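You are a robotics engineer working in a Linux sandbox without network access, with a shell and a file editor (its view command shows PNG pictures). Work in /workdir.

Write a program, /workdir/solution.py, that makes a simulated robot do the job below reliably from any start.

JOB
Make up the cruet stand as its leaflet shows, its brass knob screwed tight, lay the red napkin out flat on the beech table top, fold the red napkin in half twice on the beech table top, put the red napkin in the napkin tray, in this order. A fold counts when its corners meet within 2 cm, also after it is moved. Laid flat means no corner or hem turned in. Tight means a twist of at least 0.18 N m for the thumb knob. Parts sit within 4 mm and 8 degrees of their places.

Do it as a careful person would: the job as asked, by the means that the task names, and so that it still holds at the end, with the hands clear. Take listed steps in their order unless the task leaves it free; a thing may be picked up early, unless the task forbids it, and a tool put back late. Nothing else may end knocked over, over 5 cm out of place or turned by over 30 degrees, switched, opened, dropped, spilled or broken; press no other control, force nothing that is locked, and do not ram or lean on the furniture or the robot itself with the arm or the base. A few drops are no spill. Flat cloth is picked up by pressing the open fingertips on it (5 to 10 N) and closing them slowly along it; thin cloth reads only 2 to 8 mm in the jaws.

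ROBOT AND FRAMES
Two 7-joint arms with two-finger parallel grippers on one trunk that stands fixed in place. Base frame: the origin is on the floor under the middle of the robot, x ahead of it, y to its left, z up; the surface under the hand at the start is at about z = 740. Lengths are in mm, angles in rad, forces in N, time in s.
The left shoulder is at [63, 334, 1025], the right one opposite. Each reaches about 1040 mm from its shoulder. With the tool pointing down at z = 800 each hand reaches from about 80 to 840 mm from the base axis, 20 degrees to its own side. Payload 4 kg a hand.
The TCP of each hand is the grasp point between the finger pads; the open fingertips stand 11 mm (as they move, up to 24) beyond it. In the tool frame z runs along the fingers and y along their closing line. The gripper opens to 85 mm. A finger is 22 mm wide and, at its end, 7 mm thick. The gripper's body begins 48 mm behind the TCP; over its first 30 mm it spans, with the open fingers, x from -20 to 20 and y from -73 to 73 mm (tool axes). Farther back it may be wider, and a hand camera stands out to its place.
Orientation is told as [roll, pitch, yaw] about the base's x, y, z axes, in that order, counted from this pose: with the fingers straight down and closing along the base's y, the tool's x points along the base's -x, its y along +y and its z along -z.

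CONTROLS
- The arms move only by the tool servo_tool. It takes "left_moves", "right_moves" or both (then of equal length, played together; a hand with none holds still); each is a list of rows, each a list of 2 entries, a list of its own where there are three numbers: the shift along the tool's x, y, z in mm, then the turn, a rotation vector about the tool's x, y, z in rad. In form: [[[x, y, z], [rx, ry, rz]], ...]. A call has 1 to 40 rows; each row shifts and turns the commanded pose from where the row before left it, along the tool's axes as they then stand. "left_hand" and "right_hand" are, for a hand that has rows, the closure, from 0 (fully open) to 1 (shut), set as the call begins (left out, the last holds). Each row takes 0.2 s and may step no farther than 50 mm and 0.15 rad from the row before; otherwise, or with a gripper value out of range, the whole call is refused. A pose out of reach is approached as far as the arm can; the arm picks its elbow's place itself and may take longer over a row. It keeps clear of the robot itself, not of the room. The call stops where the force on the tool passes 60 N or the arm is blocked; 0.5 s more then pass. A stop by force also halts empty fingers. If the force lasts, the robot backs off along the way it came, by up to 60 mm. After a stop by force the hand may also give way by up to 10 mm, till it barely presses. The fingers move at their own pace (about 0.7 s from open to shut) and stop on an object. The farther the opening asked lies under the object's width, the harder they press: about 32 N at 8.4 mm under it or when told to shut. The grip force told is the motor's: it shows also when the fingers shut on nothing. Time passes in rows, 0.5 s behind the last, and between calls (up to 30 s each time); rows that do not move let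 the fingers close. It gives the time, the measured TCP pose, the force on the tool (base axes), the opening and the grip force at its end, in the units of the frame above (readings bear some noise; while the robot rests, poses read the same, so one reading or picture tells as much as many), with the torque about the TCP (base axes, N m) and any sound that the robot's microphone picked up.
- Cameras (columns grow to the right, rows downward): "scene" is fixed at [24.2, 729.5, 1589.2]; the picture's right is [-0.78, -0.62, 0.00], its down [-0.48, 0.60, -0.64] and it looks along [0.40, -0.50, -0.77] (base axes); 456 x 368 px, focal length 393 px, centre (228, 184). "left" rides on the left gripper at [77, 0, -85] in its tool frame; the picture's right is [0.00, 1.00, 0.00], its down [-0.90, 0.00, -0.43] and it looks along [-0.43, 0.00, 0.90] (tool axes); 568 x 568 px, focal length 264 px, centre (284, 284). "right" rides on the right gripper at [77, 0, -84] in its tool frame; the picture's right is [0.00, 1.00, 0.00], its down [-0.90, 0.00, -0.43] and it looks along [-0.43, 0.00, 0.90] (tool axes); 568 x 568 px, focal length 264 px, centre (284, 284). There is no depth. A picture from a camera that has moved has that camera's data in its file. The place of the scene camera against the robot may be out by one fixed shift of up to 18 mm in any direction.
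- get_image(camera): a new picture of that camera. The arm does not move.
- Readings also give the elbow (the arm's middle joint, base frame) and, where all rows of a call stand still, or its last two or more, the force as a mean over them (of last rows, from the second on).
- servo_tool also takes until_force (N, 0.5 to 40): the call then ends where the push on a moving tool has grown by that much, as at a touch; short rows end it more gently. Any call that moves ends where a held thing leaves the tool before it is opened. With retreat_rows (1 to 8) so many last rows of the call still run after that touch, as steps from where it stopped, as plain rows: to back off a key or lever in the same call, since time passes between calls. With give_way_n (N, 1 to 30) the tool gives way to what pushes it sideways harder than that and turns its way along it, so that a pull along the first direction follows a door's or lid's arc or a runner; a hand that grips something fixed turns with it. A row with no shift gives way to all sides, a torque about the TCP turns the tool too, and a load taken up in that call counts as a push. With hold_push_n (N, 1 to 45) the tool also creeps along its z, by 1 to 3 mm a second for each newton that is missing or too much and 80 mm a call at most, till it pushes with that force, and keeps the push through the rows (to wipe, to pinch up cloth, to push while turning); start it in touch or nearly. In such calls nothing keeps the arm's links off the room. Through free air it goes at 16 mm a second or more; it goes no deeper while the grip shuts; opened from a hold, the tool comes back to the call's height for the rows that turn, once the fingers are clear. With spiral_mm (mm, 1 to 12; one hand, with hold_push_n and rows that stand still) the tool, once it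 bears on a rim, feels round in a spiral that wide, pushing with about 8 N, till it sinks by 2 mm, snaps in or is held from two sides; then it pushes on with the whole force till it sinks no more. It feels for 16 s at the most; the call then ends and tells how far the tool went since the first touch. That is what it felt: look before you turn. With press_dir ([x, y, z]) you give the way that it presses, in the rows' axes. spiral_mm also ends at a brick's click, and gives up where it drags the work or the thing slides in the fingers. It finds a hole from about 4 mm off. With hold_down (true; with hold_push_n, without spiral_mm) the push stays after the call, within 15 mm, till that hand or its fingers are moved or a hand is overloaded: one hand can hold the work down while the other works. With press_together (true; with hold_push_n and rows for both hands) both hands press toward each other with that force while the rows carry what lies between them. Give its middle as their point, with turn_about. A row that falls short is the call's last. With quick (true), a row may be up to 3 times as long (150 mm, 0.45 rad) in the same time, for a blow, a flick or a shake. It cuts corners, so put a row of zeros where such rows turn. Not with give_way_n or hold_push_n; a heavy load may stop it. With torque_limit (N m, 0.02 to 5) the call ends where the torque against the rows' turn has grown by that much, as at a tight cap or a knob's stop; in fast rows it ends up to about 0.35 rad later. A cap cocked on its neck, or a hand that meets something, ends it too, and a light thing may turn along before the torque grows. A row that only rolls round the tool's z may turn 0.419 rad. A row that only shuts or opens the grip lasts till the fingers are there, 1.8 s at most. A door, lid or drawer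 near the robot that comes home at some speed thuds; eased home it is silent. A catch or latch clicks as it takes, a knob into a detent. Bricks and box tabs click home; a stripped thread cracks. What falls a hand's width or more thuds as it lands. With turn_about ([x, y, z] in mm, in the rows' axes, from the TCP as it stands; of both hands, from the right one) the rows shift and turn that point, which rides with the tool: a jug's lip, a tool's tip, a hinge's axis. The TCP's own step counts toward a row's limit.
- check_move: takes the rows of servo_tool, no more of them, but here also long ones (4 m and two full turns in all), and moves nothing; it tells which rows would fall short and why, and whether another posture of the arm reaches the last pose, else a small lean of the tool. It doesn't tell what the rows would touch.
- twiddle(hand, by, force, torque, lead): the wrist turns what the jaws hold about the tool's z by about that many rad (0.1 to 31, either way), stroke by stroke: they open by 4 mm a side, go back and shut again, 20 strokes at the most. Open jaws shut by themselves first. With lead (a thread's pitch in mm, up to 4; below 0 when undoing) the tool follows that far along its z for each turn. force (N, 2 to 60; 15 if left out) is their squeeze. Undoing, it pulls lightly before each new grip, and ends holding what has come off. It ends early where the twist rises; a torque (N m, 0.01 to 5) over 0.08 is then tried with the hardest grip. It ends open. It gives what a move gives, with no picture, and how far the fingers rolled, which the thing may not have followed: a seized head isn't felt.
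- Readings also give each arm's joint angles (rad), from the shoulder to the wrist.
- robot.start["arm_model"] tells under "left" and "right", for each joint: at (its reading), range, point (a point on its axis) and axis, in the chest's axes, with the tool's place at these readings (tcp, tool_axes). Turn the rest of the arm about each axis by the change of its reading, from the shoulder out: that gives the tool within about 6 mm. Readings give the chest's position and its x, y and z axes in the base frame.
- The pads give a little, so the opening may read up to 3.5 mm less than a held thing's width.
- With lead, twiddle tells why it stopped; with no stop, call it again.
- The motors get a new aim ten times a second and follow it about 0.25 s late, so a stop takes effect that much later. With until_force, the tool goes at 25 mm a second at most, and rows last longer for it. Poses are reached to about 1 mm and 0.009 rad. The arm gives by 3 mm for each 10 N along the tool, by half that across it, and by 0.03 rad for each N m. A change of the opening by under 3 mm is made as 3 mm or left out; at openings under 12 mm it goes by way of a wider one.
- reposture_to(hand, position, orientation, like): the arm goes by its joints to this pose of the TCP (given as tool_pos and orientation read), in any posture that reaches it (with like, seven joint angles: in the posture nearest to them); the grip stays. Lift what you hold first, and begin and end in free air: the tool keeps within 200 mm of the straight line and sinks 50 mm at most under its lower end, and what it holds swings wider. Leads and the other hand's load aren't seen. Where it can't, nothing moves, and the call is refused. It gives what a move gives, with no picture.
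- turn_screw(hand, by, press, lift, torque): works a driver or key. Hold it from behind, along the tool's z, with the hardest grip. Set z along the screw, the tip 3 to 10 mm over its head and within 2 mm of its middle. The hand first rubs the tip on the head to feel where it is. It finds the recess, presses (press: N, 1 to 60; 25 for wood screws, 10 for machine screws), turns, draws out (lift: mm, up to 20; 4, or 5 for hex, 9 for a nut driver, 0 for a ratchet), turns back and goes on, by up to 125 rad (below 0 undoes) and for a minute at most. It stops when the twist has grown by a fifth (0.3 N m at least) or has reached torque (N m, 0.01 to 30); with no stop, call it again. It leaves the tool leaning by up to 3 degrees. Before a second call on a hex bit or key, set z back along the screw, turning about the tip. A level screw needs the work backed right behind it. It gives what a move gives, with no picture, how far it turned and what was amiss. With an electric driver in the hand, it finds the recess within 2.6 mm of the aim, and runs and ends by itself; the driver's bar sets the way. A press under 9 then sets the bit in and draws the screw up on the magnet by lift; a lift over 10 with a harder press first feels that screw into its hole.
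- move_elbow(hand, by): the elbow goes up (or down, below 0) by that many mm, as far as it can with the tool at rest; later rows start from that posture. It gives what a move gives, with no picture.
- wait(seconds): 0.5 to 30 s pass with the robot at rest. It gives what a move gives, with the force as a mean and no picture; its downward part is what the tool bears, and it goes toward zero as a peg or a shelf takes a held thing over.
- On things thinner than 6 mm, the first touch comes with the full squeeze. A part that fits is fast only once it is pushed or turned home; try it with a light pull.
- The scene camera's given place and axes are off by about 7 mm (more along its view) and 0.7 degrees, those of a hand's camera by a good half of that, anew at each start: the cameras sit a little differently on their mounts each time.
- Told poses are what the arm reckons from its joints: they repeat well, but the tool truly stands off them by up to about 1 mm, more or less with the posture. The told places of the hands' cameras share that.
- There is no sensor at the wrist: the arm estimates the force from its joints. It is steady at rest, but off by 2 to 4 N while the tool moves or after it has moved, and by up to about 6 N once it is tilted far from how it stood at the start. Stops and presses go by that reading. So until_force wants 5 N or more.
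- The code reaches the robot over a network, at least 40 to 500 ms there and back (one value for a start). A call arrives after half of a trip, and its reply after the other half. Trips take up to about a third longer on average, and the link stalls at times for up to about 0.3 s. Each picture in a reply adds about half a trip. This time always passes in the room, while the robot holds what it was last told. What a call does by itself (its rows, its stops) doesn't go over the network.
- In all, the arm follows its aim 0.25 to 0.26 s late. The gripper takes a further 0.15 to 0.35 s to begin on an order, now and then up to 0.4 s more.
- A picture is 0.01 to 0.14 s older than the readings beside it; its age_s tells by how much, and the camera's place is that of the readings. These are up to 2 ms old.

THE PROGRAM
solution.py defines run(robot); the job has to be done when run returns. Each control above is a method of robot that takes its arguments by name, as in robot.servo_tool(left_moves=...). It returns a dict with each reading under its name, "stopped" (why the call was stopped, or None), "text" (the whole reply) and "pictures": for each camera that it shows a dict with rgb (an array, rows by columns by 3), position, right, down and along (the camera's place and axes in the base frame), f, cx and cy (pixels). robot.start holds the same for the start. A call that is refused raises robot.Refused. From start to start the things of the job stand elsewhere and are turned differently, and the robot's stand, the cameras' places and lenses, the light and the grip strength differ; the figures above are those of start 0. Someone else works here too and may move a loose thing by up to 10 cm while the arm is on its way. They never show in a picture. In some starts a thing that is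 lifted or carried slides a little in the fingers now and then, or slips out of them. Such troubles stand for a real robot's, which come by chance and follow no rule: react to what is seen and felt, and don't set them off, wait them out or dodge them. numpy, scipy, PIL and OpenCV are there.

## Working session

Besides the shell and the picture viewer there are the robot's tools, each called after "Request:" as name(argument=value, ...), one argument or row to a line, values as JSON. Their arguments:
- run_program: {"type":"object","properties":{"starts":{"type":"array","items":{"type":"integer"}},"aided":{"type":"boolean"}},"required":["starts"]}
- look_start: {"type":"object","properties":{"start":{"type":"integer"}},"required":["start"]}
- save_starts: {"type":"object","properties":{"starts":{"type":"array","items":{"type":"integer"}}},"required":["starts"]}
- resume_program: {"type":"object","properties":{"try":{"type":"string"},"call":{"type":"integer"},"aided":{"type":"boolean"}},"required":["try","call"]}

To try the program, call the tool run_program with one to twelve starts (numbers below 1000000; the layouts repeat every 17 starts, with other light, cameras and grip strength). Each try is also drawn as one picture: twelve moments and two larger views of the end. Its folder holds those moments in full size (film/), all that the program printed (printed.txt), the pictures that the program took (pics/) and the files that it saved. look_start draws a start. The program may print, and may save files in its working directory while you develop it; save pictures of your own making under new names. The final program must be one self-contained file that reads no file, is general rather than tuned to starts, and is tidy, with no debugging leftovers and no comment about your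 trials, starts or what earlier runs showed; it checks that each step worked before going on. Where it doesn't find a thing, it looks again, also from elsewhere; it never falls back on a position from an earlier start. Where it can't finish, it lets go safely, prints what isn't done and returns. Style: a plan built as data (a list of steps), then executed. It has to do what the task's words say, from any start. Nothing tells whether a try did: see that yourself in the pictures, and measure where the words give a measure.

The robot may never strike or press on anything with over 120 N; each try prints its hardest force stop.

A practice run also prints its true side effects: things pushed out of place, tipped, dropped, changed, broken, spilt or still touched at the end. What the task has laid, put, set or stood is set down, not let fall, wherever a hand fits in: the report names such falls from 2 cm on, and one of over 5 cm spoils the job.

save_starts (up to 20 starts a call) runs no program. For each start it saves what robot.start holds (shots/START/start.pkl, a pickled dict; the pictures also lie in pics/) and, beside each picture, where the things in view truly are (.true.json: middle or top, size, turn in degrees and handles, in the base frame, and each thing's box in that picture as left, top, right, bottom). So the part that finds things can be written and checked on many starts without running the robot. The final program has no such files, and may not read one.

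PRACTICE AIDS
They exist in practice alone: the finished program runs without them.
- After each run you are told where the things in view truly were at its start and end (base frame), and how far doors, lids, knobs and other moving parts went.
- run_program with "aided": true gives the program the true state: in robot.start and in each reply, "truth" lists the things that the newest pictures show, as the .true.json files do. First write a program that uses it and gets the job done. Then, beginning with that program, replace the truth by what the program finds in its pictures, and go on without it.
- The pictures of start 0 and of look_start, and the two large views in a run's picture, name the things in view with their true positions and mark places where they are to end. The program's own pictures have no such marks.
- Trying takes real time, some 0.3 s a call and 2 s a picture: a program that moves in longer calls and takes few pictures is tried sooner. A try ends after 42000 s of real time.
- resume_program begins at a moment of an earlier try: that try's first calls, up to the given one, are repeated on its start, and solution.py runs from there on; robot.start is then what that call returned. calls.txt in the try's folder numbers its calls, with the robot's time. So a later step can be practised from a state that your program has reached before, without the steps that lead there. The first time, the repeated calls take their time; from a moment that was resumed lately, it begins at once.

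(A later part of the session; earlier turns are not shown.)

```bash
cd /workdir; ls runs | tail -15; ls src; wc -l src/*; sed -n 2500,2608p solution.py
```

```text
186_start233
186_start234
186_start235
186_start236
186_start237
187_start238
187_start239
187_start240
187_start241
187_start242
187_start243
187_start244
187_start245
187_start246
187_start247
a_core.py
b_vision.py
c_things.py
d_place.py
e_cruet.py
f_boxes.py
f_cloth.py
g_hands.py
h_napkin.py
y_plan.py
z_dev.py
   264 src/a_core.py
   225 src/b_vision.py
   396 src/c_things.py
    74 src/d_place.py
   561 src/e_cruet.py
    70 src/f_boxes.py
   184 src/f_cloth.py
   294 src/g_hands.py
   501 src/h_napkin.py
    76 src/y_plan.py
    38 src/z_dev.py
  2683 total
        tray = find_box([view], TRAY, self.place.table)
        if apart(tray.middle, self.tray.middle) > 25:
            self.tray = tray
        cloth = self.cloth = Cloth([view], self.tray.middle, 200, TRAY.floor + 6)
        size = cloth.size()
        if self.tray.outside_by(cloth.outline).max() > 0 or size.max() > HALF + 50 or cloth.neatness() < 0.6:
            raise Failed("the napkin does not lie folded in the tray")
        self.check_corner(-1, TRAY.floor + 5)

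    def put_down(self):
        """Bring what the hands still hold down onto the table."""
        hands = self.hands
        hands.holding = tuple(hand for hand in hands.holding if not hands.empty([hand]))
        here = {hand: hands.tips(hand) for hand in hands.holding}
        axes, height = {h: self.body.aim[h][1] for h in here}, max((point[2] - TABLE for point in here.values()), default=0)
        if len(here) == 1 and height > 150:
            hand, = here
            hands.part()
            self.place.park(OTHER[hand])
            self.drag(hand, self.spot + [130, -130, 0], axes[hand][:, 1], self.spot + [-135, 165, 0], 340)
        elif here:
            hands.holding, middle = (), sum(here.values()) / len(here)
            inward = middle + AHEAD * max(self.place.table.front + 40 - min(point[0] for point in here.values()), 0)
            high, low = ((self.spot + 90 * AHEAD, height), (self.spot - 120 * AHEAD, 20)), ((inward, height + 10), (inward, 20))
            for goal, level in high if height > 150 else low:
                hands.lead({h: at(p - middle + goal, TABLE + level) for h, p in here.items()}, axes)

    def let_go(self):
        """Put the napkin down and draw the hands clear, even if a part of that fails."""
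        body, hands = self.body, self.hands
        for action in (lambda: body.play({hand: [body.aim[hand]] * 3 for hand in HANDS}), self.put_down,
                       lambda: hands.assume(dict(body.aim), 50), lambda: hands.rise(HANDS, 60), hands.part,
                       *(functools.partial(self.place.withdraw, hand) for hand in HANDS)):
            with contextlib.suppress(Failed):
                action()
        hands.holding = ()


# ---------------------------------------------------------------- the plan

Step = collections.namedtuple("Step", "name action let_go back", defaults=[0])
TROUBLES = (Failed, ArithmeticError, LookupError, ValueError, cv2.error)
TRIES = 12
PATIENCE = 5400  # seconds after which a failed step is not tried again


def make_plan(cruet, napkin):
    """The steps in their order, each with its way to free the hands and how many steps to go back after a failure."""
    def fitting(shape):
        return functools.partial(cruet.fit, shape)

    def checking(length):
        return functools.partial(napkin.check_fold, length)

    return [Step("find the cruet stand and its parts", cruet.survey, cruet.let_go),
            Step("put the post over the rod", fitting(POST), cruet.let_go),
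            Step("start the knob on the thread", cruet.start_knob, cruet.let_go),
            Step("screw the knob down", cruet.tighten_knob, cruet.let_go),
            Step("bring the wells within reach", cruet.bring_stand_in_reach, cruet.let_go),
            *(Step(f"put the {shape.name} in its well", fitting(shape), cruet.let_go) for shape in BOTTLES),
            Step("make room on the beech top", cruet.clear_stand_away, cruet.let_go),
            Step("make sure the knob is tight", cruet.tighten_knob, cruet.let_go),
            Step("check the cruet stand", cruet.check, cruet.let_go),
            Step("find the tray and the basket", napkin.survey, napkin.let_go),
            Step("lay the napkin out flat", napkin.lay_flat, napkin.let_go),
            Step("fold the napkin in half", napkin.fold_once, napkin.let_go, back=1),
            Step("check the first fold", checking(SIDE), napkin.let_go, back=2),
            Step("fold the napkin in half again", napkin.fold_twice, napkin.let_go, back=1),
            Step("check the second fold", checking(HALF), napkin.let_go, back=4),
            Step("put the napkin in the tray", napkin.stow, napkin.let_go, back=1),
            Step("check the napkin in the tray", napkin.check_tray, napkin.let_go, back=6),
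            Step("draw the right hand clear", functools.partial(napkin.place.park, "right"), napkin.let_go),
            Step("check the cruet stand again", cruet.check, cruet.let_go),
            Step("draw the left hand clear", functools.partial(cruet.place.park, "left"), cruet.let_go)]


def carry_out(step):
    """Do a step and tell whether it worked; if it did not, the hands are freed."""
    try:
        step.action()
        return True
    except TROUBLES as trouble:
        print(f"Trouble with '{step.name}': {trouble}")
    try:
        step.let_go()
    except TROUBLES as trouble:
        print(f"Trouble while letting go: {trouble}")
    return False


def execute(plan, body):
    index, failures = 0, collections.Counter()
    while index < len(plan):
        step = plan[index]
        if carry_out(step):
            index += 1
            continue
        failures[step.name] += 1
        if failures[step.name] >= TRIES or body.now["time_s"] > PATIENCE:
            print("Not done:", "; ".join(left.name for left in plan[index:]))
            return
        index -= step.back
    print("All steps are done.")


def run(robot):
    place = Workplace(robot)
    cruet = Cruet(place)
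    execute(make_plan(cruet, Napkin(place, cruet)), place.body)
```

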